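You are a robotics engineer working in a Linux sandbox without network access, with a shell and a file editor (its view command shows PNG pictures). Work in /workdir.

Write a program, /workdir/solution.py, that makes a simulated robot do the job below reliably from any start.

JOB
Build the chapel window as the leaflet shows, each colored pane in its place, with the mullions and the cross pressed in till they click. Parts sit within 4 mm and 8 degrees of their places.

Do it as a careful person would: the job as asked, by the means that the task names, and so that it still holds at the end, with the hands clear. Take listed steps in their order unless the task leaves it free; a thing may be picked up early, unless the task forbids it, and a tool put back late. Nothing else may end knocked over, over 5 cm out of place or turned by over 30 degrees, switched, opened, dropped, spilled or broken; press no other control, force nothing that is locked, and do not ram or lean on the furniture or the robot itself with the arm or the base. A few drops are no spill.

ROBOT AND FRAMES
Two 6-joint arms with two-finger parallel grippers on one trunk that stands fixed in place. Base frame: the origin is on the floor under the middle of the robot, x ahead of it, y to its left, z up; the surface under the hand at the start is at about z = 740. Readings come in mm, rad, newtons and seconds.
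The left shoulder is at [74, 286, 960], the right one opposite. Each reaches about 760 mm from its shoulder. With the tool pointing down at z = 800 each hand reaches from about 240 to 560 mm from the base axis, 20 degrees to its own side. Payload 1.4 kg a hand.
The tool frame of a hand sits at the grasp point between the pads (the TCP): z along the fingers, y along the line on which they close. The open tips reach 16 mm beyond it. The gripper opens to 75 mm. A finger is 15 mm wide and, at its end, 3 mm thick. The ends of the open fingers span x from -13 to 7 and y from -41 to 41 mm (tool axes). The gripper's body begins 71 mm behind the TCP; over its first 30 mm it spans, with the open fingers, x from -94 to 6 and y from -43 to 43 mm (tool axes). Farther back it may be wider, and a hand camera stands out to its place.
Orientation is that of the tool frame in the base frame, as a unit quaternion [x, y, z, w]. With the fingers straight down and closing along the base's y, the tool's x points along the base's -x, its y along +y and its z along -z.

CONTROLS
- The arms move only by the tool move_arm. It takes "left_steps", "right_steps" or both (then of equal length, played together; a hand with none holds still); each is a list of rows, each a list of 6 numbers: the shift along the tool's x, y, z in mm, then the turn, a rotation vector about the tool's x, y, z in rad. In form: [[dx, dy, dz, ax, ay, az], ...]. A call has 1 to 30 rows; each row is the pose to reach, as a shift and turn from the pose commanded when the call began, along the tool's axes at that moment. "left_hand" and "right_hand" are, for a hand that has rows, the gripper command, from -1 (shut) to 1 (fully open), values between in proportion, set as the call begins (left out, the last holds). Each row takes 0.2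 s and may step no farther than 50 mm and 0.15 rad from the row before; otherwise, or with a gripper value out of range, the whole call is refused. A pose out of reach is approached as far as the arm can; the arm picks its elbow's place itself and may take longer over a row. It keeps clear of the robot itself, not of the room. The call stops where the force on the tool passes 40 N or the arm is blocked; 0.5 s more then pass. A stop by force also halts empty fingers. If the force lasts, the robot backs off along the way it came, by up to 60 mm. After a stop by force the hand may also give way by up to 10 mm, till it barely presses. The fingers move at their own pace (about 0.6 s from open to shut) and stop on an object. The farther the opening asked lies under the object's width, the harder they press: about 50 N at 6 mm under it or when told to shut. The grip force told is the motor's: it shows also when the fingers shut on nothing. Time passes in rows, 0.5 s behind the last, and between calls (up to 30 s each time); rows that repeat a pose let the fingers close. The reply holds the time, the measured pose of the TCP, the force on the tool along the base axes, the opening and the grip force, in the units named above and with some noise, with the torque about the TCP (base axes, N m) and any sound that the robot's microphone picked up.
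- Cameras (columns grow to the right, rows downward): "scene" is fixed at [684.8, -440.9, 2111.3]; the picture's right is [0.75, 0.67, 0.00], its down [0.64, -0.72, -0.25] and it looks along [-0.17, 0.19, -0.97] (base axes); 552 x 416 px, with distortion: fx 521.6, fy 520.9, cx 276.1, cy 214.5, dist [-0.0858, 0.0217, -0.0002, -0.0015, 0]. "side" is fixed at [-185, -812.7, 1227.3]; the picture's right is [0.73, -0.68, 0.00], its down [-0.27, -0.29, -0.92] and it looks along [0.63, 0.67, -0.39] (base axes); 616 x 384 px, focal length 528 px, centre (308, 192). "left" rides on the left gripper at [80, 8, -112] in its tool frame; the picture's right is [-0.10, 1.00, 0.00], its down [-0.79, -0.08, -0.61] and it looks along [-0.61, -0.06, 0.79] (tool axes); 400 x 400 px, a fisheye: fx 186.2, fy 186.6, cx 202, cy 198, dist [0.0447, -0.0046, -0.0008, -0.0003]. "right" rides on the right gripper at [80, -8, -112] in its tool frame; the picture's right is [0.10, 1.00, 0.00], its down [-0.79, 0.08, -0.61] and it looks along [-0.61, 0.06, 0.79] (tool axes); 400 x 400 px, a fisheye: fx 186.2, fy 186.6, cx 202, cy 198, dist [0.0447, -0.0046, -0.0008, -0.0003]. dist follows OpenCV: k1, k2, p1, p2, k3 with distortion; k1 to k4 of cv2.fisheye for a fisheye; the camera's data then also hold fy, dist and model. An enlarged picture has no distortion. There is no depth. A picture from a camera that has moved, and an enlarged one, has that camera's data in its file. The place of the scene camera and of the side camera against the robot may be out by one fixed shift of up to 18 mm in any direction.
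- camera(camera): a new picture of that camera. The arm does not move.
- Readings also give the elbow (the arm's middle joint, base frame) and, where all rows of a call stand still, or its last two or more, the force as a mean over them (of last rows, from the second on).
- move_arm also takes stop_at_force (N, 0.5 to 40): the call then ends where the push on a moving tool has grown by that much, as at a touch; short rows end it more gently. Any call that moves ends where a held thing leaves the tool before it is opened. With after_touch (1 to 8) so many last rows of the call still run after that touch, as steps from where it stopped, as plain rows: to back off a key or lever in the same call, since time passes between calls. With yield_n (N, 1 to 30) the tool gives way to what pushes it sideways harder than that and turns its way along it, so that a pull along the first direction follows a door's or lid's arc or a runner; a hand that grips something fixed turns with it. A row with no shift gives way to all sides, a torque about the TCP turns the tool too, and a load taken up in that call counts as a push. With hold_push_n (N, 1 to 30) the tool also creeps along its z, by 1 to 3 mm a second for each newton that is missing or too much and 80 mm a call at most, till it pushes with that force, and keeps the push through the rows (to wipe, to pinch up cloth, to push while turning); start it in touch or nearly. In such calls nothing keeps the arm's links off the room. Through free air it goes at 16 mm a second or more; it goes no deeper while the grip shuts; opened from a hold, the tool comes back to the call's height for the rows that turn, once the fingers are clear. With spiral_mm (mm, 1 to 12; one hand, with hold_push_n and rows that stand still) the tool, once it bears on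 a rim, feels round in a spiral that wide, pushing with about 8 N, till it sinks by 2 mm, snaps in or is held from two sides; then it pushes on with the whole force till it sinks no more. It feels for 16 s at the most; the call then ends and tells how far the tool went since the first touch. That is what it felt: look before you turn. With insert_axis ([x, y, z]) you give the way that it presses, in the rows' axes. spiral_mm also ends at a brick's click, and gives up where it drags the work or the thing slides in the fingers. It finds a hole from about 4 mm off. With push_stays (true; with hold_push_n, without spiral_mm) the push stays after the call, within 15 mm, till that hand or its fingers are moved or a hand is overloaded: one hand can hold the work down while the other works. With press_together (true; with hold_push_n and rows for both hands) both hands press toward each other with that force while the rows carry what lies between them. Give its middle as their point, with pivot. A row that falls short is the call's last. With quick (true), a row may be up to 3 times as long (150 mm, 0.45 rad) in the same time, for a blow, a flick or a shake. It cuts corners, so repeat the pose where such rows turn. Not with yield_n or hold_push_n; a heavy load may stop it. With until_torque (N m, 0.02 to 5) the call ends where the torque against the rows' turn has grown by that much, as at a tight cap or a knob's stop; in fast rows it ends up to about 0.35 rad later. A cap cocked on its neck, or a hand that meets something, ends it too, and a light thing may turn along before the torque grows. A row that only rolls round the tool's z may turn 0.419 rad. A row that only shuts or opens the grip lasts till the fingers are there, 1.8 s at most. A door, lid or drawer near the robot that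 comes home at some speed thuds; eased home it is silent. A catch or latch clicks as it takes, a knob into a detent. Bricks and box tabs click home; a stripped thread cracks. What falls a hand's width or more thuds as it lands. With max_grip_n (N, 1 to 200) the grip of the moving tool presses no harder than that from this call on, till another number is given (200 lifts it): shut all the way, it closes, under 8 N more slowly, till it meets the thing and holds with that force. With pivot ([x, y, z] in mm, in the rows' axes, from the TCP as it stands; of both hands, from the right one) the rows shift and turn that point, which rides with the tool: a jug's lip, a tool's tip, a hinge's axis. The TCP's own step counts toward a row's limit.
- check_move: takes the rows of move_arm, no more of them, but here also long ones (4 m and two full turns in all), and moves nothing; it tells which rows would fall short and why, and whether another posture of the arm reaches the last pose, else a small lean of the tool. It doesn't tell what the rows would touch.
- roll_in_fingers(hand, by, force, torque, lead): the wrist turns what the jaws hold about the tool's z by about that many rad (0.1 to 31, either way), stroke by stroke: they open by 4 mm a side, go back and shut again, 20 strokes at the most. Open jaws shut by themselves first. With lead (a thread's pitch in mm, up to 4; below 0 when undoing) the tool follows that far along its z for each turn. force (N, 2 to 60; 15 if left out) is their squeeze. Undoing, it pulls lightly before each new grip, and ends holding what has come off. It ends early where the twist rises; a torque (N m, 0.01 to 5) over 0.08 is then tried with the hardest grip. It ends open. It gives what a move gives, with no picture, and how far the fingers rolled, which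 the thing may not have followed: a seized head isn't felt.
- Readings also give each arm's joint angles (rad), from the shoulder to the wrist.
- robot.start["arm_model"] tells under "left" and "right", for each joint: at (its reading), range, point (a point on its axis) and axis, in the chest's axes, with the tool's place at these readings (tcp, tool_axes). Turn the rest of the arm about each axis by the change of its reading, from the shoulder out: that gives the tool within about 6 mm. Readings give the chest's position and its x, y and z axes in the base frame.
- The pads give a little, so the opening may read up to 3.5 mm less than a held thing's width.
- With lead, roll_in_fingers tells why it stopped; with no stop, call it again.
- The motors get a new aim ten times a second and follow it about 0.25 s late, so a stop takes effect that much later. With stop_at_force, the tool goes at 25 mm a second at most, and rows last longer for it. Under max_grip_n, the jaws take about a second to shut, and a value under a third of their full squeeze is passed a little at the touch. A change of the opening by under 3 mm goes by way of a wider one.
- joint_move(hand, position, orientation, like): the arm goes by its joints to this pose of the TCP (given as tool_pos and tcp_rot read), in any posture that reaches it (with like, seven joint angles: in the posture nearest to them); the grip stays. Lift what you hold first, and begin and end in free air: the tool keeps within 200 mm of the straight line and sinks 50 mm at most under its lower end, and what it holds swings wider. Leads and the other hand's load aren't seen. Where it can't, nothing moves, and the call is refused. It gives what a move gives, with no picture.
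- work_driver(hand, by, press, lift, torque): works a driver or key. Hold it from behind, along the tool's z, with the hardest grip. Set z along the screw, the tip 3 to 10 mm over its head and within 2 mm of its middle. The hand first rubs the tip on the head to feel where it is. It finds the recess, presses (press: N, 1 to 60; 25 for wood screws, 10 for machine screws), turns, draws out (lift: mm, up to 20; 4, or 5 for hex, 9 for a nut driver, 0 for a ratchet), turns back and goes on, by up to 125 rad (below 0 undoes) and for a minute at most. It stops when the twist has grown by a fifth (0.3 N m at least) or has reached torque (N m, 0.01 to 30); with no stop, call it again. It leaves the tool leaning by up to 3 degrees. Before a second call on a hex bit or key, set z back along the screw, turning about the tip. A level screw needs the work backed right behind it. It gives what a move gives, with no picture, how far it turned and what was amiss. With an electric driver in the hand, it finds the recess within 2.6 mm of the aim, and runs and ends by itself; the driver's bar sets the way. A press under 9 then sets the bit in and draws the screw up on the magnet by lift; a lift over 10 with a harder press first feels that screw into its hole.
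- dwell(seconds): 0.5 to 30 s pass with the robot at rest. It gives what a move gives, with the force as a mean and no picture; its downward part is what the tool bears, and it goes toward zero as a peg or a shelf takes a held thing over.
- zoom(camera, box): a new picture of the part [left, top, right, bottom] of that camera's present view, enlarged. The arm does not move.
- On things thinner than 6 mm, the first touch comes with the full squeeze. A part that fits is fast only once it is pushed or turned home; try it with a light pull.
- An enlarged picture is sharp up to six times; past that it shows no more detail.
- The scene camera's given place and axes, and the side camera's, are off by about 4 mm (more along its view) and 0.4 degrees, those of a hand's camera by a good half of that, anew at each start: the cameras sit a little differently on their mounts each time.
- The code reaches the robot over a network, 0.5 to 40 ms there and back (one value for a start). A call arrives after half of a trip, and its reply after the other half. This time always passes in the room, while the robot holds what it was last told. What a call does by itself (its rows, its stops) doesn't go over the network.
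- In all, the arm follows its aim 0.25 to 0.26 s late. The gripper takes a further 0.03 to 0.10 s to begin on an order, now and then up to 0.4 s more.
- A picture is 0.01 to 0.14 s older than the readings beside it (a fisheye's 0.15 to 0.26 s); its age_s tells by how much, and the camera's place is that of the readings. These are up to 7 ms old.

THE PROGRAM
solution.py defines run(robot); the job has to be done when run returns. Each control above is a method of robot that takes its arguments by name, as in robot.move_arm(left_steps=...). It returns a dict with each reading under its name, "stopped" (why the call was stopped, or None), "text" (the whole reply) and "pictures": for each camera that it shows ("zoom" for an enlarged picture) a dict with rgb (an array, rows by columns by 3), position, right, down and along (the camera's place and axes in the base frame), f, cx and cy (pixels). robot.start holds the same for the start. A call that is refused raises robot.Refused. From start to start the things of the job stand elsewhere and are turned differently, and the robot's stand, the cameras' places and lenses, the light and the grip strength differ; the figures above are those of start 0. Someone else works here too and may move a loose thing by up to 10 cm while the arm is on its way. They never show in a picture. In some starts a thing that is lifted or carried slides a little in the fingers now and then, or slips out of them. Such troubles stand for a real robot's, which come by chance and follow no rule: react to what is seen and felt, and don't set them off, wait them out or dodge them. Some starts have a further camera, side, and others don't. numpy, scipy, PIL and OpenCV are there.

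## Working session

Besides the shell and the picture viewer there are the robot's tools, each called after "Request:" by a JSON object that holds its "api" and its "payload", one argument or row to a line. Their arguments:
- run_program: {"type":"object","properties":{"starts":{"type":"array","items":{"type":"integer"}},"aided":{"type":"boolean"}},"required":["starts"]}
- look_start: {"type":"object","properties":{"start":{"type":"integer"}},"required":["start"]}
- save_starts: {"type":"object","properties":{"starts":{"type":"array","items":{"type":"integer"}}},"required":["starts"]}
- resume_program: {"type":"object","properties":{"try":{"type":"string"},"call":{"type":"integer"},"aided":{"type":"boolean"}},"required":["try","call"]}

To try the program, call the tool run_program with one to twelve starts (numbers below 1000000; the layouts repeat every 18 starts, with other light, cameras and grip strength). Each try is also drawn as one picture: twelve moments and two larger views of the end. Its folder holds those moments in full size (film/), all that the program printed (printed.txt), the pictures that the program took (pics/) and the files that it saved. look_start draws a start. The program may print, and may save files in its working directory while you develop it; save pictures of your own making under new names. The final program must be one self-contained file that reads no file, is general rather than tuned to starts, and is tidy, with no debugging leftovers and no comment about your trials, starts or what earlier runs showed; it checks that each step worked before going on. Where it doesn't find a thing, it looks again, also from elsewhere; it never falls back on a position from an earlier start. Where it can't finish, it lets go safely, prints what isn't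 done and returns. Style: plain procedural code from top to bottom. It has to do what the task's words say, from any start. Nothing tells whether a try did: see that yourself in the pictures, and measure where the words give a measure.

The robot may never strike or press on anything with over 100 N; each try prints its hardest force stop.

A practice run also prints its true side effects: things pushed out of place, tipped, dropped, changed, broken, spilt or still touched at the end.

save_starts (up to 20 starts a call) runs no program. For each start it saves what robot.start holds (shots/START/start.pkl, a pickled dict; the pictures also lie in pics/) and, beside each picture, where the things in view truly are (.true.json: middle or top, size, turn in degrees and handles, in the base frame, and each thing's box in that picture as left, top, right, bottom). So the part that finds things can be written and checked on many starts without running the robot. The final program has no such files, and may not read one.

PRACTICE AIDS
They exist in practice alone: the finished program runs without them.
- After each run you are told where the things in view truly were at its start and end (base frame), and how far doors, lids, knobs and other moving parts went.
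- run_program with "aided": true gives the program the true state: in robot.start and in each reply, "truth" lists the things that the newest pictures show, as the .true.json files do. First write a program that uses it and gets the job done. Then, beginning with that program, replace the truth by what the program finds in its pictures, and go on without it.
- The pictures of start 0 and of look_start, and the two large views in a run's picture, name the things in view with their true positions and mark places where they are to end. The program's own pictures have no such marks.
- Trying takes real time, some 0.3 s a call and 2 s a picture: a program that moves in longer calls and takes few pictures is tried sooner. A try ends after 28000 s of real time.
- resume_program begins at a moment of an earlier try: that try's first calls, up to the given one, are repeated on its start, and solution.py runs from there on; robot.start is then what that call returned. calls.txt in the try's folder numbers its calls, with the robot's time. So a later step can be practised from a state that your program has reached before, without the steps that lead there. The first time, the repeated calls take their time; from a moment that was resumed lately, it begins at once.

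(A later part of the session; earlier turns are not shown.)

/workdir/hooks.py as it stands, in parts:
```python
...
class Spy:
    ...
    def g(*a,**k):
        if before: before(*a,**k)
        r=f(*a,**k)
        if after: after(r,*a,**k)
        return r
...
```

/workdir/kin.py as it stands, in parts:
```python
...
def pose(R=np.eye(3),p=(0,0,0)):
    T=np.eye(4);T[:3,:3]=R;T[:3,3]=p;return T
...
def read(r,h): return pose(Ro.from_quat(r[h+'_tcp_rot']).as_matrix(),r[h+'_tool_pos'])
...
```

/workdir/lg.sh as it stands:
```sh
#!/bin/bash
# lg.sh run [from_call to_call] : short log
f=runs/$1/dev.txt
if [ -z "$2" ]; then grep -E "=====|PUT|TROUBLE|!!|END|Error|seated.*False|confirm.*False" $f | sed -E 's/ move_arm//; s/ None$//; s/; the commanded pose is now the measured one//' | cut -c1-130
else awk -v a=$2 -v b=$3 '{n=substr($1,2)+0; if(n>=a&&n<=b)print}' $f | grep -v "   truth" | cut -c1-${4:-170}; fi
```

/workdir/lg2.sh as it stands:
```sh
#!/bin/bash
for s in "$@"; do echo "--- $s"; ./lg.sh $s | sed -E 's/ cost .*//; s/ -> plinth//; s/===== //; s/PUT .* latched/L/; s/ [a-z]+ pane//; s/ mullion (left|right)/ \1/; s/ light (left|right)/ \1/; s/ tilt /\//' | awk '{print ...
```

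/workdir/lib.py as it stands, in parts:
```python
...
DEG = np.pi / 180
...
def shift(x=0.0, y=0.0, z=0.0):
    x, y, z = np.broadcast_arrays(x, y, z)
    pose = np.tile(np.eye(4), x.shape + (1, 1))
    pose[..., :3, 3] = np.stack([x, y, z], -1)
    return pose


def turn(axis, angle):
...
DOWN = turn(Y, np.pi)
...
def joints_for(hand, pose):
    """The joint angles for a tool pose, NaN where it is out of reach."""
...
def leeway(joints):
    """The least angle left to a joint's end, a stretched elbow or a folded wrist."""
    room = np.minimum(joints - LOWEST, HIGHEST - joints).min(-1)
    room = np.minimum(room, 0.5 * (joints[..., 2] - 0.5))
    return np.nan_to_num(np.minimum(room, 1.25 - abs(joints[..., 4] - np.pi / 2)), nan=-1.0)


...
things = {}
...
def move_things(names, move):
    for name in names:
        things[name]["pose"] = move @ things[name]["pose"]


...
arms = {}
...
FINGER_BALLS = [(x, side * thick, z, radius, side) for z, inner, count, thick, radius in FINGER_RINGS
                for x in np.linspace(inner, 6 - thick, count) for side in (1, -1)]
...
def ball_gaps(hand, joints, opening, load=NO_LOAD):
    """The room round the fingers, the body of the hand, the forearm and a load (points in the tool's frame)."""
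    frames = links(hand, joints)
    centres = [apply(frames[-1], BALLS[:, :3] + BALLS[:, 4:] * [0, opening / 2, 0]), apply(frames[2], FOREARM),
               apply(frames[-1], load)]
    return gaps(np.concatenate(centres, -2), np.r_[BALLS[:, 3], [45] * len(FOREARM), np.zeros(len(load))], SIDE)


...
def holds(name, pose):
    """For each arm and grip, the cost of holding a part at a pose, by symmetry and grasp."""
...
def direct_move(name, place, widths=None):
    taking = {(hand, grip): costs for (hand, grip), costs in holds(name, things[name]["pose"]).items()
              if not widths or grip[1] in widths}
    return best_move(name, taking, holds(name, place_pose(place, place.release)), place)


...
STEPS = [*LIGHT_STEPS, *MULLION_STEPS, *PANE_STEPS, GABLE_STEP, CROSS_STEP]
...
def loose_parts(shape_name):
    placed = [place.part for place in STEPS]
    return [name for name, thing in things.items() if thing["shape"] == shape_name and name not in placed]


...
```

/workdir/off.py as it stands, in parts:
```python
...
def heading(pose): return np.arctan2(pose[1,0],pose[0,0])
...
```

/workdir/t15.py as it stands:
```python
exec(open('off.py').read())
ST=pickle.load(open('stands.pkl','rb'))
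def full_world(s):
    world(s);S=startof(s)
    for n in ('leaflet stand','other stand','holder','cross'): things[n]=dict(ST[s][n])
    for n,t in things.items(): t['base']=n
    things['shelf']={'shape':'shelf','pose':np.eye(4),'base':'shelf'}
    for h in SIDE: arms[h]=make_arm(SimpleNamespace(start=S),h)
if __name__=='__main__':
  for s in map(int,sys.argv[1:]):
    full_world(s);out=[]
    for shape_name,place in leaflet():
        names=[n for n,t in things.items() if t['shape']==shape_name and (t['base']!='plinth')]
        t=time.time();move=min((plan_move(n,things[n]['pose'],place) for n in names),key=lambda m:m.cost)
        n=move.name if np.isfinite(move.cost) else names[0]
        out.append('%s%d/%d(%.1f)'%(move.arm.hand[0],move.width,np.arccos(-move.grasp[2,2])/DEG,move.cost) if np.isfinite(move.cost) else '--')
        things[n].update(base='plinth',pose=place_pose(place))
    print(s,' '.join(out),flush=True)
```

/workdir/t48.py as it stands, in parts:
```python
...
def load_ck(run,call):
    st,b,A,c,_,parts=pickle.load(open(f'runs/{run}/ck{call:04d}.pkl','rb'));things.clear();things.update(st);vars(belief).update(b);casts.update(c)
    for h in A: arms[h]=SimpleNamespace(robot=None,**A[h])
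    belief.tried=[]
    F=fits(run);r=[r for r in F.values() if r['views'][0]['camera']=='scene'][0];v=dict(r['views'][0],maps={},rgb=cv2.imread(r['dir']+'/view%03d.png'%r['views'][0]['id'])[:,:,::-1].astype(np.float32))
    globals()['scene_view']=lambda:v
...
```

Request:
{"api": "run_program", "payload": {
  "starts": [57,58,60,61,62,63,64,77],
  "aided": true
}}

```text
start 57: the program ran to its end; ended at 1634 s after 833 calls; force stops 0; side effects: none; picture: runs/035_start57/film.png
truly, at the start (base frame, mm): window plinth middle [521.0, 147.0, 752.0], turned -91.0 degrees; flameless tea light middle [461.0, 605.0, 758.0], turned -124.0 degrees; flameless tea light middle [509.0, 505.0, 758.0], turned -60.0 degrees; green pane middle [503.0, -261.0, 766.0], turned -80.0 degrees; red pane middle [408.0, -125.0, 766.0], turned -80.0 degrees; green pane middle [559.0, -175.0, 766.0], turned -80.0 degrees; blue pane middle [435.0, -273.0, 766.0], turned -80.0 degrees; yellow pane middle [546.0, -101.0, 766.0], turned -80.0 degrees; blue pane middle [477.0, -113.0, 766.0], turned -80.0 degrees; purple pane middle [572.0, -249.0, 766.0], turned -80.0 degrees; white pane middle [490.0, -187.0, 766.0], turned -80.0 degrees; purple pane middle [421.0, -199.0, 766.0], turned -80.0 degrees; window gable middle [375.0, 142.0, 775.0], turned 76.0 degrees; grooved mullion middle [615.0, 512.0, 820.0], turned -93.0 degrees; grooved mullion middle [611.0, 456.0, 820.0], turned -93.0 degrees; grooved mullion middle [608.0, 400.0, 820.0], turned -93.0 degrees
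truly, at the end (base frame, mm): window plinth middle [520.0, 148.0, 752.0], turned -91.0 degrees; flameless tea light middle [551.0, 197.0, 776.0], turned -173.0 degrees; flameless tea light middle [549.0, 97.0, 776.0], turned -89.0 degrees; green pane middle [491.0, 85.0, 784.0], turned -91.0 degrees; red pane middle [492.0, 148.0, 784.0], turned -91.0 degrees; green pane middle [494.0, 212.0, 784.0], turned 89.0 degrees; blue pane middle [491.0, 84.0, 824.0], turned -91.0 degrees; yellow pane middle [492.0, 149.0, 824.0], turned 89.0 degrees; blue pane middle [493.0, 212.0, 824.0], turned -91.0 degrees; purple pane middle [493.0, 213.0, 864.0], turned -91.0 degrees; white pane middle [492.0, 148.0, 864.0], turned 89.0 degrees; purple pane middle [491.0, 84.0, 864.0], turned -91.0 degrees; window gable middle [493.0, 148.0, 921.0], turned 89.0 degrees; grooved mullion middle [490.0, 52.0, 823.0], turned -90.0 degrees; grooved mullion middle [492.0, 116.0, 823.0], turned -90.0 degrees; grooved mullion middle [493.0, 180.0, 823.0], turned -91.0 degrees

start 58: the program ran to its end; ended at 1975 s after 1029 calls; force stops 0; side effects: none; picture: runs/035_start58/film.png
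truly, at the start (base frame, mm): window plinth middle [478.0, -26.0, 752.0], turned -91.0 degrees; flameless tea light middle [441.0, 302.0, 758.0], turned 136.0 degrees; flameless tea light middle [455.0, 159.0, 758.0], turned 121.0 degrees; green pane middle [363.0, -372.0, 766.0], turned -97.0 degrees; red pane middle [312.0, -215.0, 766.0], turned -97.0 degrees; green pane middle [442.0, -306.0, 766.0], turned -97.0 degrees; blue pane middle [294.0, -364.0, 766.0], turned -97.0 degrees; yellow pane middle [451.0, -231.0, 766.0], turned -97.0 degrees; blue pane middle [381.0, -223.0, 766.0], turned -97.0 degrees; purple pane middle [433.0, -380.0, 766.0], turned -97.0 degrees; white pane middle [372.0, -298.0, 766.0], turned -97.0 degrees; purple pane middle [303.0, -289.0, 766.0], turned -97.0 degrees; window gable middle [266.0, -7.0, 775.0], turned 87.0 degrees; grooved mullion middle [538.0, 365.0, 820.0], turned -86.0 degrees; grooved mullion middle [542.0, 309.0, 820.0], turned -86.0 degrees; grooved mullion middle [546.0, 253.0, 820.0], turned -86.0 degrees
truly, at the end (base frame, mm): window plinth middle [479.0, -27.0, 752.0], turned -91.0 degrees; flameless tea light middle [510.0, 22.0, 776.0], turned 104.0 degrees; flameless tea light middle [509.0, -78.0, 776.0], turned 51.0 degrees; green pane middle [452.0, 38.0, 784.0], turned -90.0 degrees; red pane middle [451.0, -27.0, 784.0], turned -91.0 degrees; green pane middle [450.0, -91.0, 784.0], turned -90.0 degrees; blue pane middle [450.0, -90.0, 824.0], turned 89.0 degrees; yellow pane middle [451.0, -27.0, 824.0], turned -91.0 degrees; blue pane middle [452.0, 37.0, 824.0], turned -91.0 degrees; purple pane middle [452.0, 37.0, 864.0], turned -90.0 degrees; white pane middle [451.0, -27.0,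 864.0], turned -92.0 degrees; purple pane middle [450.0, -90.0, 864.0], turned -91.0 degrees; window gable middle [451.0, -27.0, 921.0], turned 89.0 degrees; grooved mullion middle [450.0, -122.0, 823.0], turned -91.0 degrees; grooved mullion middle [452.0, 6.0, 823.0], turned -91.0 degrees; grooved mullion middle [453.0, 70.0, 823.0], turned -91.0 degrees

start 60: the program ran to its end; ended at 2000 s after 983 calls; force stops 0; side effects: none; picture: runs/035_start60/film.png
truly, at the start (base frame, mm): window plinth middle [548.0, 161.0, 752.0], turned -91.0 degrees; flameless tea light middle [388.0, 329.0, 758.0], turned 70.0 degrees; flameless tea light middle [678.0, 419.0, 758.0], turned 106.0 degrees; green pane middle [522.0, -287.0, 766.0], turned -88.0 degrees; red pane middle [447.0, -139.0, 766.0], turned -88.0 degrees; green pane middle [590.0, -210.0, 766.0], turned -88.0 degrees; blue pane middle [452.0, -289.0, 766.0], turned -88.0 degrees; yellow pane middle [587.0, -135.0, 766.0], turned -88.0 degrees; blue pane middle [517.0, -137.0, 766.0], turned -88.0 degrees; purple pane middle [592.0, -285.0, 766.0], turned -88.0 degrees; white pane middle [520.0, -212.0, 766.0], turned -88.0 degrees; purple pane middle [450.0, -214.0, 766.0], turned -88.0 degrees; window gable middle [413.0, 153.0, 775.0], turned -107.0 degrees; grooved mullion middle [603.0, 502.0, 820.0], turned -97.0 degrees; grooved mullion middle [596.0, 446.0, 820.0], turned -97.0 degrees; grooved mullion middle [588.0, 391.0, 820.0], turned -97.0 degrees
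truly, at the end (base frame, mm): window plinth middle [549.0, 163.0, 752.0], turned -92.0 degrees; flameless tea light middle [580.0, 212.0, 776.0], turned 40.0 degrees; flameless tea light middle [577.0, 113.0, 776.0], turned 54.0 degrees; green pane middle [523.0, 227.0, 784.0], turned 88.0 degrees; red pane middle [521.0, 164.0, 784.0], turned -92.0 degrees; green pane middle [519.0, 100.0, 784.0], turned -91.0 degrees; blue pane middle [519.0, 101.0, 824.0], turned -92.0 degrees; yellow pane middle [521.0, 165.0, 824.0], turned -92.0 degrees; blue pane middle [523.0, 229.0, 824.0], turned -92.0 degrees; purple pane middle [518.0, 101.0, 864.0], turned -92.0 degrees; white pane middle [521.0, 165.0, 864.0], turned 88.0 degrees; purple pane middle [523.0, 228.0, 864.0], turned 88.0 degrees; window gable middle [520.0, 164.0, 921.0], turned -92.0 degrees; grooved mullion middle [524.0, 260.0, 823.0], turned -92.0 degrees; grooved mullion middle [517.0, 68.0, 823.0], turned -91.0 degrees; grooved mullion middle [520.0, 132.0, 823.0], turned -92.0 degrees

start 61: the program ran to its end; ended at 1143 s after 608 calls; force stops 0; side effects: none; picture: runs/035_start61/film.png
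truly, at the start (base frame, mm): window plinth middle [388.0, -7.0, 752.0], turned -95.0 degrees; flameless tea light middle [281.0, 317.0, 758.0], turned 64.0 degrees; flameless tea light middle [548.0, 62.0, 758.0], turned 148.0 degrees; green pane middle [363.0, -426.0, 766.0], turned -111.0 degrees; red pane middle [352.0, -261.0, 766.0], turned -111.0 degrees; green pane middle [455.0, -382.0, 766.0], turned -111.0 degrees; blue pane middle [297.0, -401.0, 766.0], turned -111.0 degrees; yellow pane middle [483.0, -312.0, 766.0], turned -111.0 degrees; blue pane middle [417.0, -287.0, 766.0], turned -111.0 degrees; purple pane middle [428.0, -452.0, 766.0], turned -111.0 degrees; white pane middle [390.0, -357.0, 766.0], turned -111.0 degrees; purple pane middle [325.0, -331.0, 766.0], turned -111.0 degrees; window gable middle [220.0, 3.0, 775.0], turned 103.0 degrees; grooved mullion middle [460.0, 394.0, 820.0], turned -91.0 degrees; grooved mullion middle [460.0, 338.0, 820.0], turned -91.0 degrees; grooved mullion middle [459.0, 282.0, 820.0], turned -91.0 degrees
truly, at the end (base frame, mm): window plinth middle [387.0, -8.0, 752.0], turned -95.0 degrees; flameless tea light middle [421.0, 40.0, 776.0], turned -29.0 degrees; flameless tea light middle [412.0, -60.0, 776.0], turned 115.0 degrees; green pane middle [365.0, 59.0, 784.0], turned -95.0 degrees; red pane middle [359.0, -4.0, 784.0], turned -95.0 degrees; green pane middle [354.0, -69.0, 784.0], turned -95.0 degrees; blue pane middle [354.0, -69.0, 824.0], turned 85.0 degrees; yellow pane middle [360.0, -5.0, 824.0], turned -96.0 degrees; blue pane middle [365.0, 59.0, 824.0], turned -94.0 degrees; purple pane middle [365.0, 58.0, 864.0], turned -95.0 degrees; white pane middle [360.0, -5.0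, 864.0], turned -95.0 degrees; purple pane middle [354.0, -69.0, 864.0], turned -95.0 degrees; window gable middle [360.0, -5.0, 921.0], turned 85.0 degrees; grooved mullion middle [351.0, -101.0, 823.0], turned -95.0 degrees; grooved mullion middle [357.0, -37.0, 823.0], turned -95.0 degrees; grooved mullion middle [362.0, 27.0, 823.0], turned -95.0 degrees

start 62: the program ran to its end; ended at 1398 s after 699 calls; force stops 0; side effects: none; picture: runs/035_start62/film.png
truly, at the start (base frame, mm): window plinth middle [437.0, 101.0, 752.0], turned 75.0 degrees; flameless tea light middle [285.0, -19.0, 758.0], turned 43.0 degrees; flameless tea light middle [283.0, 498.0, 758.0], turned -131.0 degrees; green pane middle [440.0, -277.0, 766.0], turned -86.0 degrees; red pane middle [361.0, -132.0, 766.0], turned -86.0 degrees; green pane middle [505.0, -198.0, 766.0], turned -86.0 degrees; blue pane middle [371.0, -282.0, 766.0], turned -86.0 degrees; yellow pane middle [500.0, -123.0, 766.0], turned -86.0 degrees; blue pane middle [431.0, -127.0, 766.0], turned -86.0 degrees; purple pane middle [510.0, -273.0, 766.0], turned -86.0 degrees; white pane middle [436.0, -202.0, 766.0], turned -86.0 degrees; purple pane middle [366.0, -207.0, 766.0], turned -86.0 degrees; window gable middle [261.0, 151.0, 775.0], turned 90.0 degrees; grooved mullion middle [465.0, 483.0, 820.0], turned -91.0 degrees; grooved mullion middle [464.0, 427.0, 820.0], turned -91.0 degrees; grooved mullion middle [462.0, 371.0, 820.0], turned -91.0 degrees
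truly, at the end (base frame, mm): window plinth middle [437.0, 101.0, 752.0], turned 76.0 degrees; flameless tea light middle [396.0, 59.0, 776.0], turned 121.0 degrees; flameless tea light middle [420.0, 156.0, 776.0], turned 167.0 degrees; green pane middle [448.0, 32.0, 784.0], turned -104.0 degrees; red pane middle [464.0, 94.0, 784.0], turned -104.0 degrees; green pane middle [480.0, 157.0, 784.0], turned 76.0 degrees; blue pane middle [480.0, 155.0, 824.0], turned 75.0 degrees; yellow pane middle [464.0, 93.0, 824.0], turned 76.0 degrees; blue pane middle [448.0, 31.0, 824.0], turned -105.0 degrees; purple pane middle [480.0, 156.0, 864.0], turned 76.0 degrees; white pane middle [464.0, 94.0, 864.0], turned -104.0 degrees; purple pane middle [448.0, 32.0, 864.0], turned -105.0 degrees; window gable middle [465.0, 94.0, 921.0], turned 75.0 degrees; grooved mullion middle [488.0, 187.0, 823.0], turned -105.0 degrees; grooved mullion middle [472.0, 125.0, 823.0], turned -105.0 degrees; grooved mullion middle [456.0, 63.0, 823.0], turned -105.0 degrees

start 63: the program ran to its end; ended at 1682 s after 856 calls; force stops 0; side effects: none; picture: runs/035_start63/film.png
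truly, at the start (base frame, mm): window plinth middle [463.0, 4.0, 752.0], turned 96.0 degrees; flameless tea light middle [341.0, 385.0, 758.0], turned -79.0 degrees; flameless tea light middle [538.0, 305.0, 758.0], turned 66.0 degrees; green pane middle [289.0, -372.0, 766.0], turned -92.0 degrees; red pane middle [226.0, -219.0, 766.0], turned -92.0 degrees; green pane middle [362.0, -300.0, 766.0], turned -92.0 degrees; blue pane middle [219.0, -369.0, 766.0], turned -92.0 degrees; yellow pane middle [365.0, -225.0, 766.0], turned -92.0 degrees; blue pane middle [295.0, -222.0, 766.0], turned -92.0 degrees; purple pane middle [359.0, -375.0, 766.0], turned -92.0 degrees; white pane middle [292.0, -297.0, 766.0], turned -92.0 degrees; purple pane middle [222.0, -294.0, 766.0], turned -92.0 degrees; window gable middle [274.0, -36.0, 775.0], turned -91.0 degrees; grooved mullion middle [451.0, 372.0, 820.0], turned -87.0 degrees; grooved mullion middle [454.0, 316.0, 820.0], turned -87.0 degrees; grooved mullion middle [456.0, 260.0, 820.0], turned -87.0 degrees
truly, at the end (base frame, mm): window plinth middle [462.0, 4.0, 752.0], turned 96.0 degrees; flameless tea light middle [437.0, -50.0, 776.0], turned 177.0 degrees; flameless tea light middle [427.0, 51.0, 776.0], turned 138.0 degrees; green pane middle [483.0, 71.0, 784.0], turned -84.0 degrees; red pane middle [490.0, 6.0, 784.0], turned -84.0 degrees; green pane middle [496.0, -56.0, 784.0], turned -84.0 degrees; blue pane middle [484.0, 71.0, 824.0], turned -84.0 degrees; yellow pane middle [490.0, 7.0, 824.0], turned -84.0 degrees; blue pane middle [497.0, -57.0, 824.0], turned -84.0 degrees; purple pane middle [497.0, -57.0, 864.0], turned -84.0 degrees; white pane middle [490.0, 7.0, 864.0],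 turned -84.0 degrees; purple pane middle [484.0, 70.0, 864.0], turned -84.0 degrees; window gable middle [490.0, 6.0, 921.0], turned -84.0 degrees; grooved mullion middle [480.0, 102.0, 823.0], turned -84.0 degrees; grooved mullion middle [487.0, 38.0, 823.0], turned -84.0 degrees; grooved mullion middle [493.0, -25.0, 823.0], turned -84.0 degrees

start 64: the program ran to its end; ended at 461 s after 162 calls; force stops 0; side effects: none; picture: runs/035_start64/film.png
truly, at the start (base frame, mm): window plinth middle [501.0, 122.0, 752.0], turned -24.0 degrees; flameless tea light middle [658.0, 465.0, 758.0], turned 74.0 degrees; flameless tea light middle [391.0, 382.0, 758.0], turned -161.0 degrees; green pane middle [517.0, -257.0, 766.0], turned -86.0 degrees; red pane middle [436.0, -113.0, 766.0], turned -86.0 degrees; green pane middle [581.0, -177.0, 766.0], turned -86.0 degrees; blue pane middle [447.0, -262.0, 766.0], turned -86.0 degrees; yellow pane middle [576.0, -102.0, 766.0], turned -86.0 degrees; blue pane middle [506.0, -108.0, 766.0], turned -86.0 degrees; purple pane middle [587.0, -252.0, 766.0], turned -86.0 degrees; white pane middle [511.0, -182.0, 766.0], turned -86.0 degrees; purple pane middle [442.0, -188.0, 766.0], turned -86.0 degrees; window gable middle [308.0, 21.0, 775.0], turned -78.0 degrees; grooved mullion middle [531.0, 468.0, 820.0], turned -84.0 degrees; grooved mullion middle [537.0, 412.0, 820.0], turned -84.0 degrees; grooved mullion middle [542.0, 356.0, 820.0], turned -84.0 degrees
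truly, at the end (base frame, mm): window plinth middle [501.0, 122.0, 752.0], turned -24.0 degrees; flameless tea light middle [658.0, 465.0, 758.0], turned 74.0 degrees; flameless tea light middle [468.0, 169.0, 776.0], turned 175.0 degrees; green pane middle [517.0, -257.0, 766.0], turned -86.0 degrees; red pane middle [436.0, -113.0, 766.0], turned -86.0 degrees; green pane middle [581.0, -177.0, 766.0], turned -86.0 degrees; blue pane middle [447.0, -262.0, 766.0], turned -86.0 degrees; yellow pane middle [576.0, -102.0, 766.0], turned -86.0 degrees; blue pane middle [506.0, -108.0, 766.0], turned -86.0 degrees; purple pane middle [587.0, -252.0, 766.0], turned -86.0 degrees; white pane middle [511.0, -182.0, 766.0], turned -86.0 degrees; purple pane middle [442.0, -188.0, 766.0], turned -86.0 degrees; window gable middle [308.0, 21.0, 775.0], turned -78.0 degrees; grooved mullion middle [531.0, 468.0, 820.0], turned -84.0 degrees; grooved mullion middle [537.0, 412.0, 820.0], turned -84.0 degrees; grooved mullion middle [542.0, 356.0, 820.0], turned -84.0 degrees
Given up: no hand can take a light to its place
Not in place: light, mullion, mullion, mullion, mullion, green pane, red pane, green pane, blue pane, yellow pane, blue pane, purple pane, white pane, purple pane, gable, cross

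start 77: the program ran to its end; ended at 1315 s after 683 calls; force stops 0; side effects: none; picture: runs/035_start77/film.png
truly, at the start (base frame, mm): window plinth middle [445.0, 31.0, 752.0], turned 135.0 degrees; flameless tea light middle [397.0, 207.0, 758.0], turned 154.0 degrees; flameless tea light middle [272.0, 246.0, 758.0], turned -106.0 degrees; green pane middle [490.0, -343.0, 766.0], turned -89.0 degrees; red pane middle [418.0, -194.0, 766.0], turned -89.0 degrees; green pane middle [559.0, -267.0, 766.0], turned -89.0 degrees; blue pane middle [420.0, -344.0, 766.0], turned -89.0 degrees; yellow pane middle [558.0, -192.0, 766.0], turned -89.0 degrees; blue pane middle [488.0, -193.0, 766.0], turned -89.0 degrees; purple pane middle [560.0, -342.0, 766.0], turned -89.0 degrees; white pane middle [489.0, -268.0, 766.0], turned -89.0 degrees; purple pane middle [419.0, -269.0, 766.0], turned -89.0 degrees; window gable middle [252.0, -160.0, 775.0], turned -94.0 degrees; grooved mullion middle [474.0, 427.0, 820.0], turned -72.0 degrees; grooved mullion middle [492.0, 374.0, 820.0], turned -72.0 degrees; grooved mullion middle [509.0, 321.0, 820.0], turned -72.0 degrees
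truly, at the end (base frame, mm): window plinth middle [444.0, 31.0, 752.0], turned 135.0 degrees; flameless tea light middle [459.0, -25.0, 776.0], turned 70.0 degrees; flameless tea light middle [388.0, 46.0, 776.0], turned 28.0 degrees; green pane middle [510.0, 5.0, 784.0], turned -45.0 degrees; red pane middle [464.0, 52.0, 784.0], turned -45.0 degrees; green pane middle [419.0, 97.0, 784.0], turned -45.0 degrees; blue pane middle [419.0, 96.0, 824.0], turned -45.0 degrees; yellow pane middle [464.0, 51.0, 824.0], turned -46.0 degrees; blue pane middle [510.0, 5.0, 824.0], turned -45.0 degrees; purple pane middle [509.0, 6.0, 864.0], turned -45.0 degrees; white pane middle [464.0, 52.0, 864.0], turned -45.0 degrees; purple pane middle [419.0, 96.0, 864.0], turned -45.0 degrees; window gable middle [465.0, 51.0, 921.0], turned -45.0 degrees; grooved mullion middle [397.0, 119.0, 823.0], turned -45.0 degrees; grooved mullion middle [532.0, -17.0, 823.0], turned -45.0 degrees; grooved mullion middle [487.0, 28.0, 823.0], turned -45.0 degrees
```

```bash
cd /workdir; grep -h END runs/035_*/dev.txt; grep -c TROUBLE runs/035_*/dev.txt; ./lg2.sh 035_start64 | head -30; grep -v "fit#\|settle" runs/035_start64/dev.txt | cut -c1-200 | head -40
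```

```text
[833 2154s] END latched 5 filled 17 t 1634.3
[1029 2756s] END latched 5 filled 17 t 1975.2
[983 2709s] END latched 5 filled 17 t 2000.5
[608 1611s] END latched 5 filled 17 t 1143.5
[699 1974s] END latched 5 filled 17 t 1397.6
[856 2281s] END latched 5 filled 17 t 1681.7
[162 825s] END latched 0 filled 1 t 460.6
[683 1905s] END latched 5 filled 17 t 1314.6
runs/035_start57/dev.txt:0
runs/035_start58/dev.txt:1
runs/035_start60/dev.txt:0
runs/035_start61/dev.txt:0
runs/035_start62/dev.txt:1
runs/035_start63/dev.txt:1
runs/035_start64/dev.txt:10
runs/035_start77/dev.txt:1
--- 035_start64
[31] light 2 left 38/24 ; [59] L 0
[60] TROUBLE no hand can take a light to its place | missing light 1 [(None, 46.1), (None, 75.1)]
[70] TROUBLE no hand can take a light to its place | missing light 1 [(None, 46.1), (None, 75.1)]
[80] TROUBLE no hand can take a light to its place | missing light 1 [(None, 46.1), (None, 75.1)]
[90] TROUBLE no hand can take a light to its place | missing light 1 [(None, 46.1), (None, 75.1)]
[100] TROUBLE no hand can take a light to its place | missing light 1 [(None, 46.1), (None, 75.1)]
[110] TROUBLE no hand can take a light to its place | missing light 1 [(None, 46.1), (None, 75.1)]
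[120] TROUBLE no hand can take a light to its place | missing light 1 [(None, 46.1), (None, 75.1)]
[130] TROUBLE no hand can take a light to its place | missing light 1 [(None, 46.1), (None, 75.1)]
[140] TROUBLE no hand can take a light to its place | missing light 1 [(None, 46.1), (None, 75.1)]
[150] TROUBLE no hand can take a light to its place | missing light 1 [(None, 46.1), (None, 75.1)]
[162] END latched 0 filled 1 t 460.6
[10 33s] confirm plinth True [508. 116. 740.] -25
[15 53s] confirm pane rack True [ 517. -186.  740.] 92
[19 71s] confirm mullion rack True [549. 376. 740.] 95
[21 82s] confirm gable True [309.  20. 740.] 102
[23 90s] confirm holder True [455. 283. 740.] 104
[25 99s] confirm light 1 True [667. 453. 740.] -0
[27 106s] confirm light 2 True [395. 375. 740.] 0
[31 125s] ===== light 2 light -> plinth left 38 tilt 24 cost 0.03
[41 153s] closed 36.1 [-0.86  0.   -0.35]
[47 172s]    look [-1.5 -1.5 -0.1] [-2.7 -2.4 25.9] tilt 0.2 F[-2.9  0.5 -2.2]
[54 193s]    look [-0.2 -0.8 -0.4] [ 3.7 -0.1  5.8] tilt 0.3 F[-0.9 -0.2 -0.8]
[54 193s] over [ 3.7 -0.1  5.8] tilt 0.3 F[-0.9 -0.2 -0.8]
[55 197s] dip 0.8 [-1.1 -1.  -4.3] tilt 1.7 F[-0.5 -0.3  1.8]
[55 197s] let go [-1.1 -1.  -4.3] tilt 1.7 F[-0.5 -0.3  1.8]
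[59 207s] seated light 2 True
[59 207s] PUT light 2 latched 0
[60 228s] TROUBLE no hand can take a light to its place | missing light 1 [(None, 46.1), (None, 75.1)]
[64 249s]    truth indow plinth [501, 122, 752] z740-764 y-24 t0 | ss tea light [658, 465, 758] z740-776 y74 t0 | ss tea light [468, 169, 776] z758-794 y175 t0 | green pane [517, -257, 766] z746-786 y
[69 268s]    look [ 4.   1.9 -2.9] 
[70 289s] TROUBLE no hand can take a light to its place | missing light 1 [(None, 46.1), (None, 75.1)]
[74 310s]    truth indow plinth [501, 122, 752] z740-764 y-24 t0 | ss tea light [658, 465, 758] z740-776 y74 t0 | ss tea light [468, 169, 776] z758-794 y175 t0 | green pane [517, -257, 766] z746-786 y
[79 325s]    look [ 1.2 -0.3 -2. ] 
[80 353s] TROUBLE no hand can take a light to its place | missing light 1 [(None, 46.1), (None, 75.1)]
[84 374s]    truth indow plinth [501, 122, 752] z740-764 y-24 t0 | ss tea light [658, 465, 758] z740-776 y74 t0 | ss tea light [468, 169, 776] z758-794 y175 t0 | green pane [517, -257, 766] z746-786 y
[89 391s]    look [ 1.4  2.3 -2.8] 
[90 422s] TROUBLE no hand can take a light to its place | missing light 1 [(None, 46.1), (None, 75.1)]
[94 441s]    truth indow plinth [501, 122, 752] z740-764 y-24 t0 | ss tea light [658, 465, 758] z740-776 y74 t0 | ss tea light [468, 169, 776] z758-794 y175 t0 | green pane [517, -257, 766] z746-786 y
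[99 452s]    look [-1.6  2.8 -2.3] 
[100 482s] TROUBLE no hand can take a light to its place | missing light 1 [(None, 46.1), (None, 75.1)]
[104 504s]    truth indow plinth [501, 122, 752] z740-764 y-24 t0 | ss tea light [658, 465, 758] z740-776 y74 t0 | ss tea light [468, 169, 776] z758-794 y175 t0 | green pane [517, -257, 766] z746-786 
[109 518s]    look [ 3.2  0.6 -1.6] 
[110 548s] TROUBLE no hand can take a light to its place | missing light 1 [(None, 46.1), (None, 75.1)]
[114 574s]    truth indow plinth [501, 122, 752] z740-764 y-24 t0 | ss tea light [658, 465, 758] z740-776 y74 t0 | ss tea light [468, 169, 776] z758-794 y175 t0 | green pane [517, -257, 766] z746-786 
[119 589s]    look [-0.   1.4 -2. ] 
[120 611s] TROUBLE no hand can take a light to its place | missing light 1 [(None, 46.1), (None, 75.1)]
[124 634s]    truth indow plinth [501, 122, 752] z740-764 y-24 t0 | ss tea light [658, 465, 758] z740-776 y74 t0 | ss tea light [468, 169, 776] z758-794 y175 t0 | green pane [517, -257, 766] z746-786 
[129 648s]    look [ 1.1 -0.9 -2.1] 
[130 668s] TROUBLE no hand can take a light to its place | missing light 1 [(None, 46.1), (None, 75.1)]
[134 683s]    truth indow plinth [501, 122, 752] z740-764 y-24 t0 | ss tea light [658, 465, 758] z740-776 y74 t0 | ss tea light [468, 169, 776] z758-794 y175 t0 | green pane [517, -257, 766] z746-786 
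[139 694s]    look [-1.5  2.4 -2.4] 
```

View /workdir/runs/035_start64/film.png

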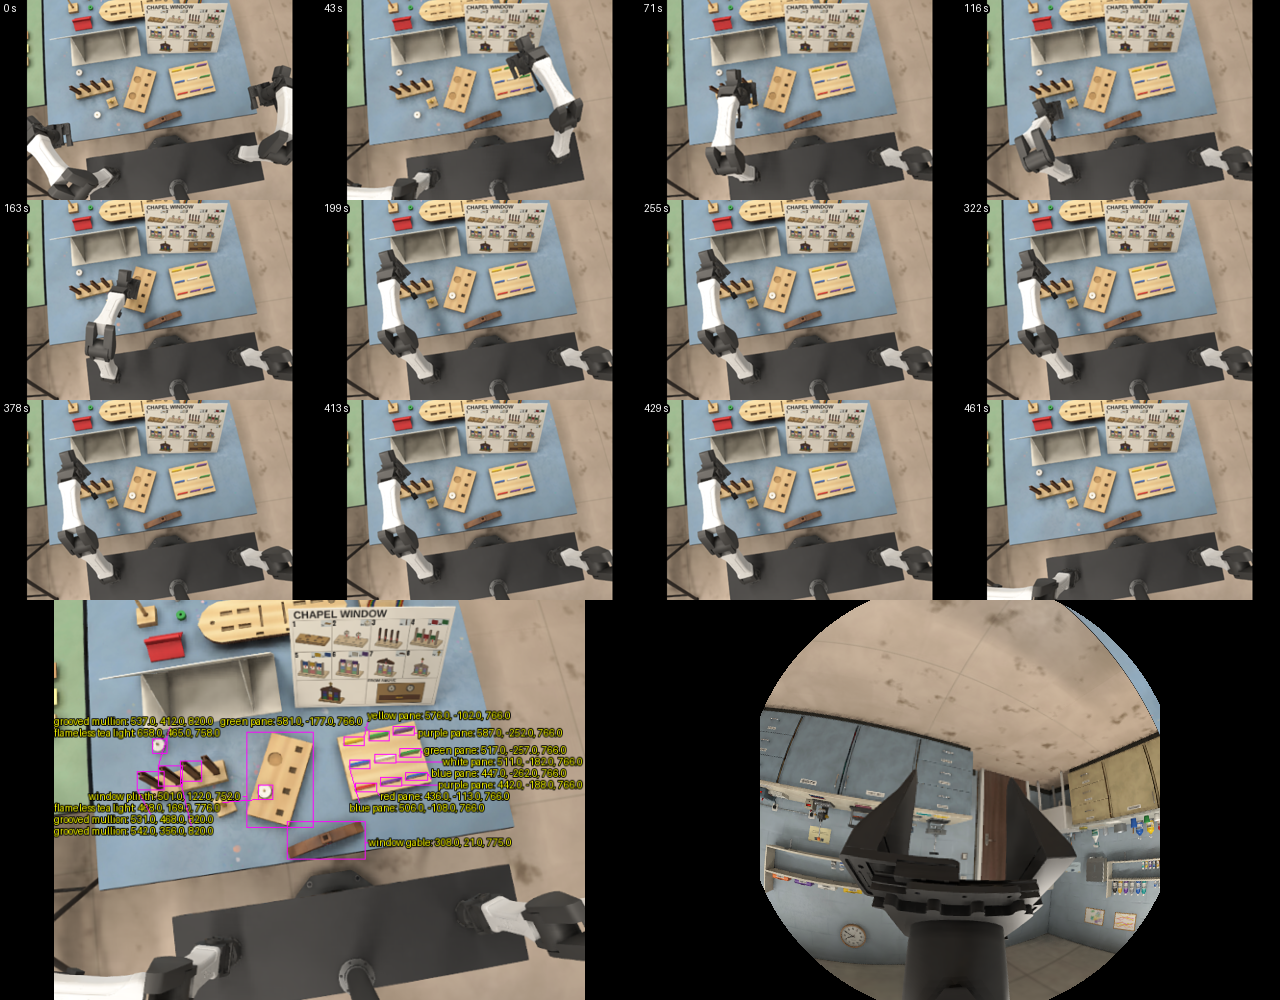

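```bash
cd /workdir && cat t48.py | head -30; timeout 300 python3 t24.py 10 | cut -c1-300; ls runs/035_start64/ck* | head -4
```

```text
exec(open('off.py').read())
import os
def load_ck(run,call):
    st,b,A,c,_,parts=pickle.load(open(f'runs/{run}/ck{call:04d}.pkl','rb'));things.clear();things.update(st);vars(belief).update(b);casts.update(c)
    for h in A: arms[h]=SimpleNamespace(robot=None,**A[h])
    belief.tried=[]
    F=fits(run);r=[r for r in F.values() if r['views'][0]['camera']=='scene'][0];v=dict(r['views'][0],maps={},rgb=cv2.imread(r['dir']+'/view%03d.png'%r['views'][0]['id'])[:,:,::-1].astype(np.float32))
    globals()['scene_view']=lambda:v
def plan(name,place):
    t=time.time()
    for k in range(4):
        m=direct_move(name,place)
        if m.cost>1.8: m=cheapest([m,move_by_table([name],place)])
        if not np.isfinite(m.cost): print('   none','%.0fs'%(time.time()-t),'taking',{(h,g[1]):int(np.isfinite(c).sum()) for (h,g),c in holds(name,things[name]['pose']).items()});return
        print('   ',m.arm.hand,m.grip[1],'tilt %.0f'%(np.arccos(-m.grasp[2,2])/DEG),'cost %.1f'%m.cost,'->',m.place.on or (m.place.pose[:3,3].round(),m.place.pose[2,:3].round(1)),'%.0fs'%(time.time()-t))
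        if m.place is place: return
        things[name]['pose']=m.place.pose
if __name__=='__main__':
  for run,call,name,step in (('030_start20',505,'mullion 1',2),('030_start22',146,'pane 9',7),('030_start22',374,'cross',-1),('030_start25',563,'pane 3',10),('030_start25',751,'pane 9',7),('030_start29',481,'mullion 1',2),('030_start29',779,'pane 5',13),('030_start20',614,'pane 4',6)):
    c=max(int(f[2:6]) for f in os.listdir('runs/'+run) if f.startswith('ck') and int(f[2:6])<=call);load_ck(run,c)
    print(run,c,name,middle_of(name).round(),things[name]['pose'][2,:3].round(2));plan(name,STEPS[step])
  load_ck('030_start25',34);things['light 1']['pose']=on_table(517,88,3)@shift(z=24.5)@RESTS['light'][2];print('light');plan('light 1',STEPS[0])
10 81s l38/24(0.0) [m0@298,473]l16/24(2.1)l38/48(2.5) l18/24(0.2) l16/24(1.2) [m3@327,423]l16/24(1.8)l18/24(0.3) [m1@352,284]l16/24(2.3)r16/64(0.7) r56/48(0.5) r56/48(0.9) [p3@422,-9]r56/24(2.9)l5/40(1.3) r56/48(0.5) r56/40(1.8) r56/48(1.9) r56/48(0.5) r56/48(0.6) [p5@327,-239]r56/24(2.9)l5/40(1.4) 
runs/035_start64/ck0000.pkl
runs/035_start64/ck0027.pkl
runs/035_start64/ck0031.pkl
runs/035_start64/ck0059.pkl
```

```bash
cd /workdir && ./lg2.sh 035_start58 035_start62 035_start63 035_start77 | cut -c1-200
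```

```text
--- 035_start58
[36] light 1 left 38/24 ; [65] L 0
[65] light 2 left 38/32 ; [110] L 0
[110] mullion 2 left 16/24 ; [145] !! snap ; [149] L 1
[149] mullion 3 left 16/24 ; [178] !! snap ; [182] L 2
[182] mullion 1 left 16/40 ; [222] !! snap ; [226] L 3
[226] mullion 4 left 16/56 ; [259] !! snap ; [263] L 4
[263] pane 4 right 56/40 ; [296] L 4
[296] pane 9 left 5/40 ; [318] !! pop, pop ; [319] !! thud ; [325] L 2
[335] mullion 1 right 18/24 ; [343] !! snap ; [356] mullion 3 left 18/32 ; [366] !! snap ; [372] pane 2 right 56/24 ; [410] L 4
[410] pane 6 right 56/40 ; [467] !! thud ; [470] L 4
[470] pane 3 right 56/32 ; [497] L 4
[497] pane 7 right 5/32 ; [545] L 4
[545] pane 1 right 56/40 ; [595] 1 False ; [595] TROUBLE pane 1 does not sit in its place | 1 [(None, 27.1), (None, 65.5)]
[606] pane 1 left 56/140 ; [616] !! pop ; [635] L 3
[645] mullion 2 left 18/24 ; [659] !! snap ; [665] pane 5 right 56/32 ; [697] L 4
[697] pane 8 right 5/32 ; [732] L 4
[732] gable gable right 30/40 ; [770] L 4
[770] cross cross -> gable right 10/56 ; [805] !! snap, pop ; [837] L 4
[848] !! pop, pop, pop ; [864] gable crown -> [393. 533.] left 26/56 ; [889] L 1
[899] mullion 2 left 18/24 ; [912] !! snap ; [928] mullion 3 left 18/32 ; [941] !! snap ; [957] mullion 1 right 18/24 ; [966] !! snap ; [979] mullion 4 right 18/24 ; [986] !! snap ; [992] gable crown 
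[1029] END latched 5 filled 17 t 1975.2
--- 035_start62
[37] light 1 left 38/24 ; [74] L 0
[74] light 2 left 38/24 ; [105] L 0
[105] mullion 1 left 16/24 ; [127] !! snap ; [131] L 1
[131] mullion 2 left 16/24 ; [165] !! snap ; [169] L 2
[169] mullion 3 left 16/24 ; [193] !! snap ; [197] L 3
[197] mullion 4 left 16/24 ; [222] !! snap ; [226] L 4
[226] pane 4 right 56/48 ; [261] !! thud ; [264] L 4
[264] pane 9 left 56/32 ; [292] L 4
[293] pane 2 -> [263. -61.] right 56/24 ; [319] L 4
[319] pane 2 left 56/24 ; [345] !! thud ; [348] L 4
[348] pane 6 left 56/48 ; [372] !! thud ; [375] L 4
[376] pane 3 -> [298. -57.] right 56/24 ; [399] L 4
[399] pane 3 left 56/24 ; [433] L 4
[434] pane 7 -> [ 264. -153.] right 56/24 ; [461] L 4
[461] pane 7 left 56/24 ; [497] L 4
[497] pane 8 right 56/48 ; [540] L 4
[541] pane 5 right 5/40 ; [572] L 4
[573] pane 1 -> [285. -44.] right 56/24 ; [597] L 4
[597] pane 1 left 56/24 ; [626] L 4
[626] gable gable left 28/24 ; [658] L 4
[658] cross cross -> gable left 38/32 ; [661] TROUBLE the cross stands the other way | missing None [(None, 52.2), (None, 65.5)]
[665] cross cross -> gable left 38/32 ; [695] !! snap ; [696] L 5
[699] END latched 5 filled 17 t 1397.6
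--- 035_start63
[38] light 2 left 38/24 ; [75] L 0
[75] light 1 left 38/0 ; [78] TROUBLE the light 1 is not where it was | missing light 1 [(None, 52.1), (None, 75.1)]
[104] light 1 left 38/16 ; [142] L 0
[142] mullion 1 left 16/56 ; [200] !! snap ; [201] !! left hand out of reach, approached as far as the arm can row 1 (row 1: the arm can't take that pose from this pos ; [205] L 1
[205] mullion 2 left 16/40 ; [239] !! snap ; [243] L 2
[243] mullion 3 left 16/32 ; [267] !! snap ; [271] L 3
[271] mullion 4 left 16/24 ; [297] !! snap ; [301] L 4
[301] pane 2 right 56/32 ; [350] !! thud ; [353] L 4
[354] pane 9 -> [ 301. -502.] right 56/8 ; [381] L 4
[381] pane 9 right 56/40 ; [413] L 4
[414] pane 4 -> [344. -32.] right 56/0 ; [439] L 4
[439] pane 4 left 56/24 ; [469] !! thud ; [472] L 4
[473] pane 6 -> [ 457. -473.] right 56/0 ; [500] L 4
[500] pane 6 right 56/32 ; [525] L 4
[525] pane 3 right 56/40 ; [551] !! thud ; [554] L 4
[555] pane 7 -> [ 343. -100.] right 56/8 ; [577] L 4
[577] pane 7 left 56/24 ; [611] !! thud ; [614] L 4
[614] pane 1 right 56/32 ; [659] L 4
[660] pane 5 -> [ 487. -380.] right 56/0 ; [683] L 4
[683] pane 5 right 56/40 ; [711] L 4
[712] pane 8 left 5/48 ; [752] L 4
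[753] gable gable left 30/48 ; [789] L 4
[790] cross cross -> [ 475. -498.] right 10/24 ; [818] L 4
[818] cross cross -> gable right 38/48 ; [852] !! snap ; [853] L 5
[856] END latched 5 filled 17 t 1681.7
--- 035_start77
[36] light 1 left 38/24 ; [76] L 0
[76] light 2 left 38/24 ; [110] L 0
[110] mullion 3 left 18/40 ; [136] !! snap ; [140] L 1
[140] mullion 2 left 18/24 ; [168] !! snap ; [173] L 2
[173] mullion 1 left 16/24 ; [196] !! snap ; [200] L 3
[200] mullion 4 left 16/24 ; [229] !! snap ; [233] L 4
[233] pane 4 right 56/40 ; [269] L 4
[269] pane 9 left 5/40 ; [301] !! thud ; [310] L 4
[310] pane 2 right 56/32 ; [340] L 4
[340] pane 6 right 56/40 ; [362] L 4
[362] pane 3 right 56/40 ; [385] !! pop ; [389] L 3
[399] mullion 2 left 18/24 ; [423] mullion 1 left 18/24 ; [430] !! snap ; [431] !! pop ; [432] !! snap ; [436] pane 7 right 56/40 ; [465] L 4
[465] pane 1 right 56/40 ; [492] !! pop, pop ; [496] L 2
[506] mullion 3 right 16/40 ; [517] !! snap ; [533] mullion 2 left 18/24 ; [543] !! snap ; [548] pane 5 right 56/40 ; [578] L 4
[578] pane 8 right 56/40 ; [604] L 4
[604] gable gable left 30/32 ; [636] L 4
[636] cross cross -> gable left 10/40 ; [638] TROUBLE the cross stands the other way | missing None [(None, 23.9), (None, 65.6)]
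[642] cross cross -> gable left 10/32 ; [679] !! snap ; [680] L 5
[683] END latched 5 filled 17 t 1314.6
```

```bash
cd /workdir && cat > t61.py <<'E'
exec(open('t48.py').read().split("if __name__")[0])
for ck in (31,59):
    load_ck('035_start64',ck);place=STEPS[0] if ck==31 else STEPS[1]
    name='light 1';print(ck,things[name]['pose'][:3,3].round(),[ (k,things[k]['pose'][:3,3].round(),round(heading(things[k]['pose'])/DEG)) for k in things if 'stand' in k],arms['left'].offset)
    others=loose_parts('mullion');print([(o,things[o]['pose'][:2,3].round()) for o in others])
    for place in STEPS[:2]:
      for count in range(0,5):
        for gone in itertools.combinations(others,count):
            move_things(gone,shift(z=-500));m=direct_move(name,place);t=min(c.min() for c in holds(name,things[name]['pose']).values());move_things(gone,shift(z=500))
            if np.isfinite(t): print(place.pose[0,3],[g[-1] for g in gone],'%.1f'%m.cost,'take %.1f'%t)
E
python3 t61.py; cat t15.py | head -40
```

```text
31 [667. 453. 740.] [('leaflet stand', array([ 779., -179.,  740.]), -96), ('other stand', array([797., 292., 740.]), 90)] [ 0.026 -0.025  0.031 -0.049  0.018  0.037]
[('mullion 1', array([556., 289.])), ('mullion 2', array([550., 345.])), ('mullion 3', array([544., 400.])), ('mullion 4', array([538., 456.]))]
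-50.0 ['4'] 3.0 take 2.7
-50.0 ['1', '4'] 3.0 take 2.7
-50.0 ['2', '4'] 3.0 take 2.7
-50.0 ['3', '4'] 3.0 take 2.7
-50.0 ['1', '2', '4'] 3.0 take 2.7
-50.0 ['1', '3', '4'] 3.0 take 2.7
-50.0 ['2', '3', '4'] 3.0 take 2.7
-50.0 ['1', '2', '3', '4'] 3.0 take 2.7
50.0 ['4'] 3.0 take 2.7
50.0 ['1', '4'] 3.0 take 2.7
50.0 ['2', '4'] 3.0 take 2.7
50.0 ['3', '4'] 3.0 take 2.7
50.0 ['1', '2', '4'] 3.0 take 2.7
50.0 ['1', '3', '4'] 3.0 take 2.7
50.0 ['2', '3', '4'] 3.0 take 2.7
50.0 ['1', '2', '3', '4'] 3.0 take 2.7
59 [670. 455. 740.] [('leaflet stand', array([ 779., -179.,  740.]), -96), ('other stand', array([797., 292., 740.]), 90)] [ 0.021 -0.022  0.029 -0.054  0.014  0.015]
[('mullion 1', array([557., 290.])), ('mullion 2', array([552., 346.])), ('mullion 3', array([546., 402.])), ('mullion 4', array([541., 458.]))]
exec(open('off.py').read())
ST=pickle.load(open('stands.pkl','rb'))
def full_world(s):
    world(s);S=startof(s)
    for n in ('leaflet stand','other stand','holder','cross'): things[n]=dict(ST[s][n])
    for n,t in things.items(): t['base']=n
    things['shelf']={'shape':'shelf','pose':np.eye(4),'base':'shelf'}
    for h in SIDE: arms[h]=make_arm(SimpleNamespace(start=S),h)
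if __name__=='__main__':
  for s in map(int,sys.argv[1:]):
    full_world(s);out=[]
    for shape_name,place in leaflet():
        names=[n for n,t in things.items() if t['shape']==shape_name and (t['base']!='plinth')]
        t=time.time();move=min((plan_move(n,things[n]['pose'],place) for n in names),key=lambda m:m.cost)
        n=move.name if np.isfinite(move.cost) else names[0]
        out.append('%s%d/%d(%.1f)'%(move.arm.hand[0],move.width,np.arccos(-move.grasp[2,2])/DEG,move.cost) if np.isfinite(move.cost) else '--')
        things[n].update(base='plinth',pose=place_pose(place))
    print(s,' '.join(out),flush=True)
```

```bash
cd /workdir && cat > t62.py <<'E'
exec(open('t48.py').read().split("if __name__")[0])
load_ck('035_start64',59);name='light 1';arm=arms['left']
move_things(['mullion 4'],shift(z=-500))
for floor in (7.5,10):
  for t in range(38,60,2):
    tilt=t*DEG;across=np.clip(10/2*np.tan(tilt-20*DEG),-8,8)
    g=shift(z=floor)@shift(across,0,6.7*abs(np.sin(tilt)))@turn(Y,-tilt)@DOWN@shift(.7,0,-15.6)
    tools=things[name]['pose']@turn(Z,np.arange(-30,61,10)*DEG)@g
    J=joints_for('left',shift(z=np.array([0,16,55])[:,None,None])@tools);room=leeway(J-arm.offset).min(0)
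    G=ball_gaps('left',np.nan_to_num(J),52);f,b=[p.min((0,2)) for p in np.split(G,[len(FINGER_BALLS)],-1)]
    print(floor,t,' '.join('%5.2f/%3.0f'%(r,y) if r>-1 else '    -    ' for r,x,y in zip(room,f,b)))
E
python3 t62.py; grep "=====" runs/035_start60/dev.txt | head -4;  grep "=====" runs/035_start57/dev.txt | head -4
```

```text
[33 116s] ===== light 2 light -> plinth left 38 tilt 24 cost 0.03
[76 290s] ===== mullion 2 mullion -> [419. 509.] left 16 tilt 32 cost 1.85
[98 416s] ===== mullion 3 mullion -> [333. 534.] left 16 tilt 32 cost 2.26
[123 541s] ===== mullion 4 mullion -> [433. 347.] left 16 tilt 40 cost 3.68
[33 127s] ===== light 1 light -> plinth left 38 tilt 24 cost 0.03
[69 237s] ===== light 2 light -> plinth left 38 tilt 24 cost 0.04
[106 352s] ===== mullion 1 mullion -> plinth left 16 tilt 32 cost 0.30
[137 442s] ===== mullion 2 mullion -> plinth left 16 tilt 40 cost 0.31Traceback (most recent call last):
  File "/workdir/t62.py", line 11, in <module>
    print(floor,t,' '.join('%5.2f/%3.0f'%(r,y) if r>-1 else '    -    ' for r,x,y in zip(room,f,b)))
                  ~~~~~~~~^^^^^^^^^^^^^^^^^^^^^^^^^^^^^^^^^^^^^^^^^^^^^^^^^^^^^^^^^^^^^^^^^^^^^^^^^
  File "/workdir/t62.py", line 11, in <genexpr>
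    print(floor,t,' '.join('%5.2f/%3.0f'%(r,y) if r>-1 else '    -    ' for r,x,y in zip(room,f,b)))
                                                  ^^^^
ValueError: The truth value of an array with more than one element is ambiguous. Use a.any() or a.all()
```

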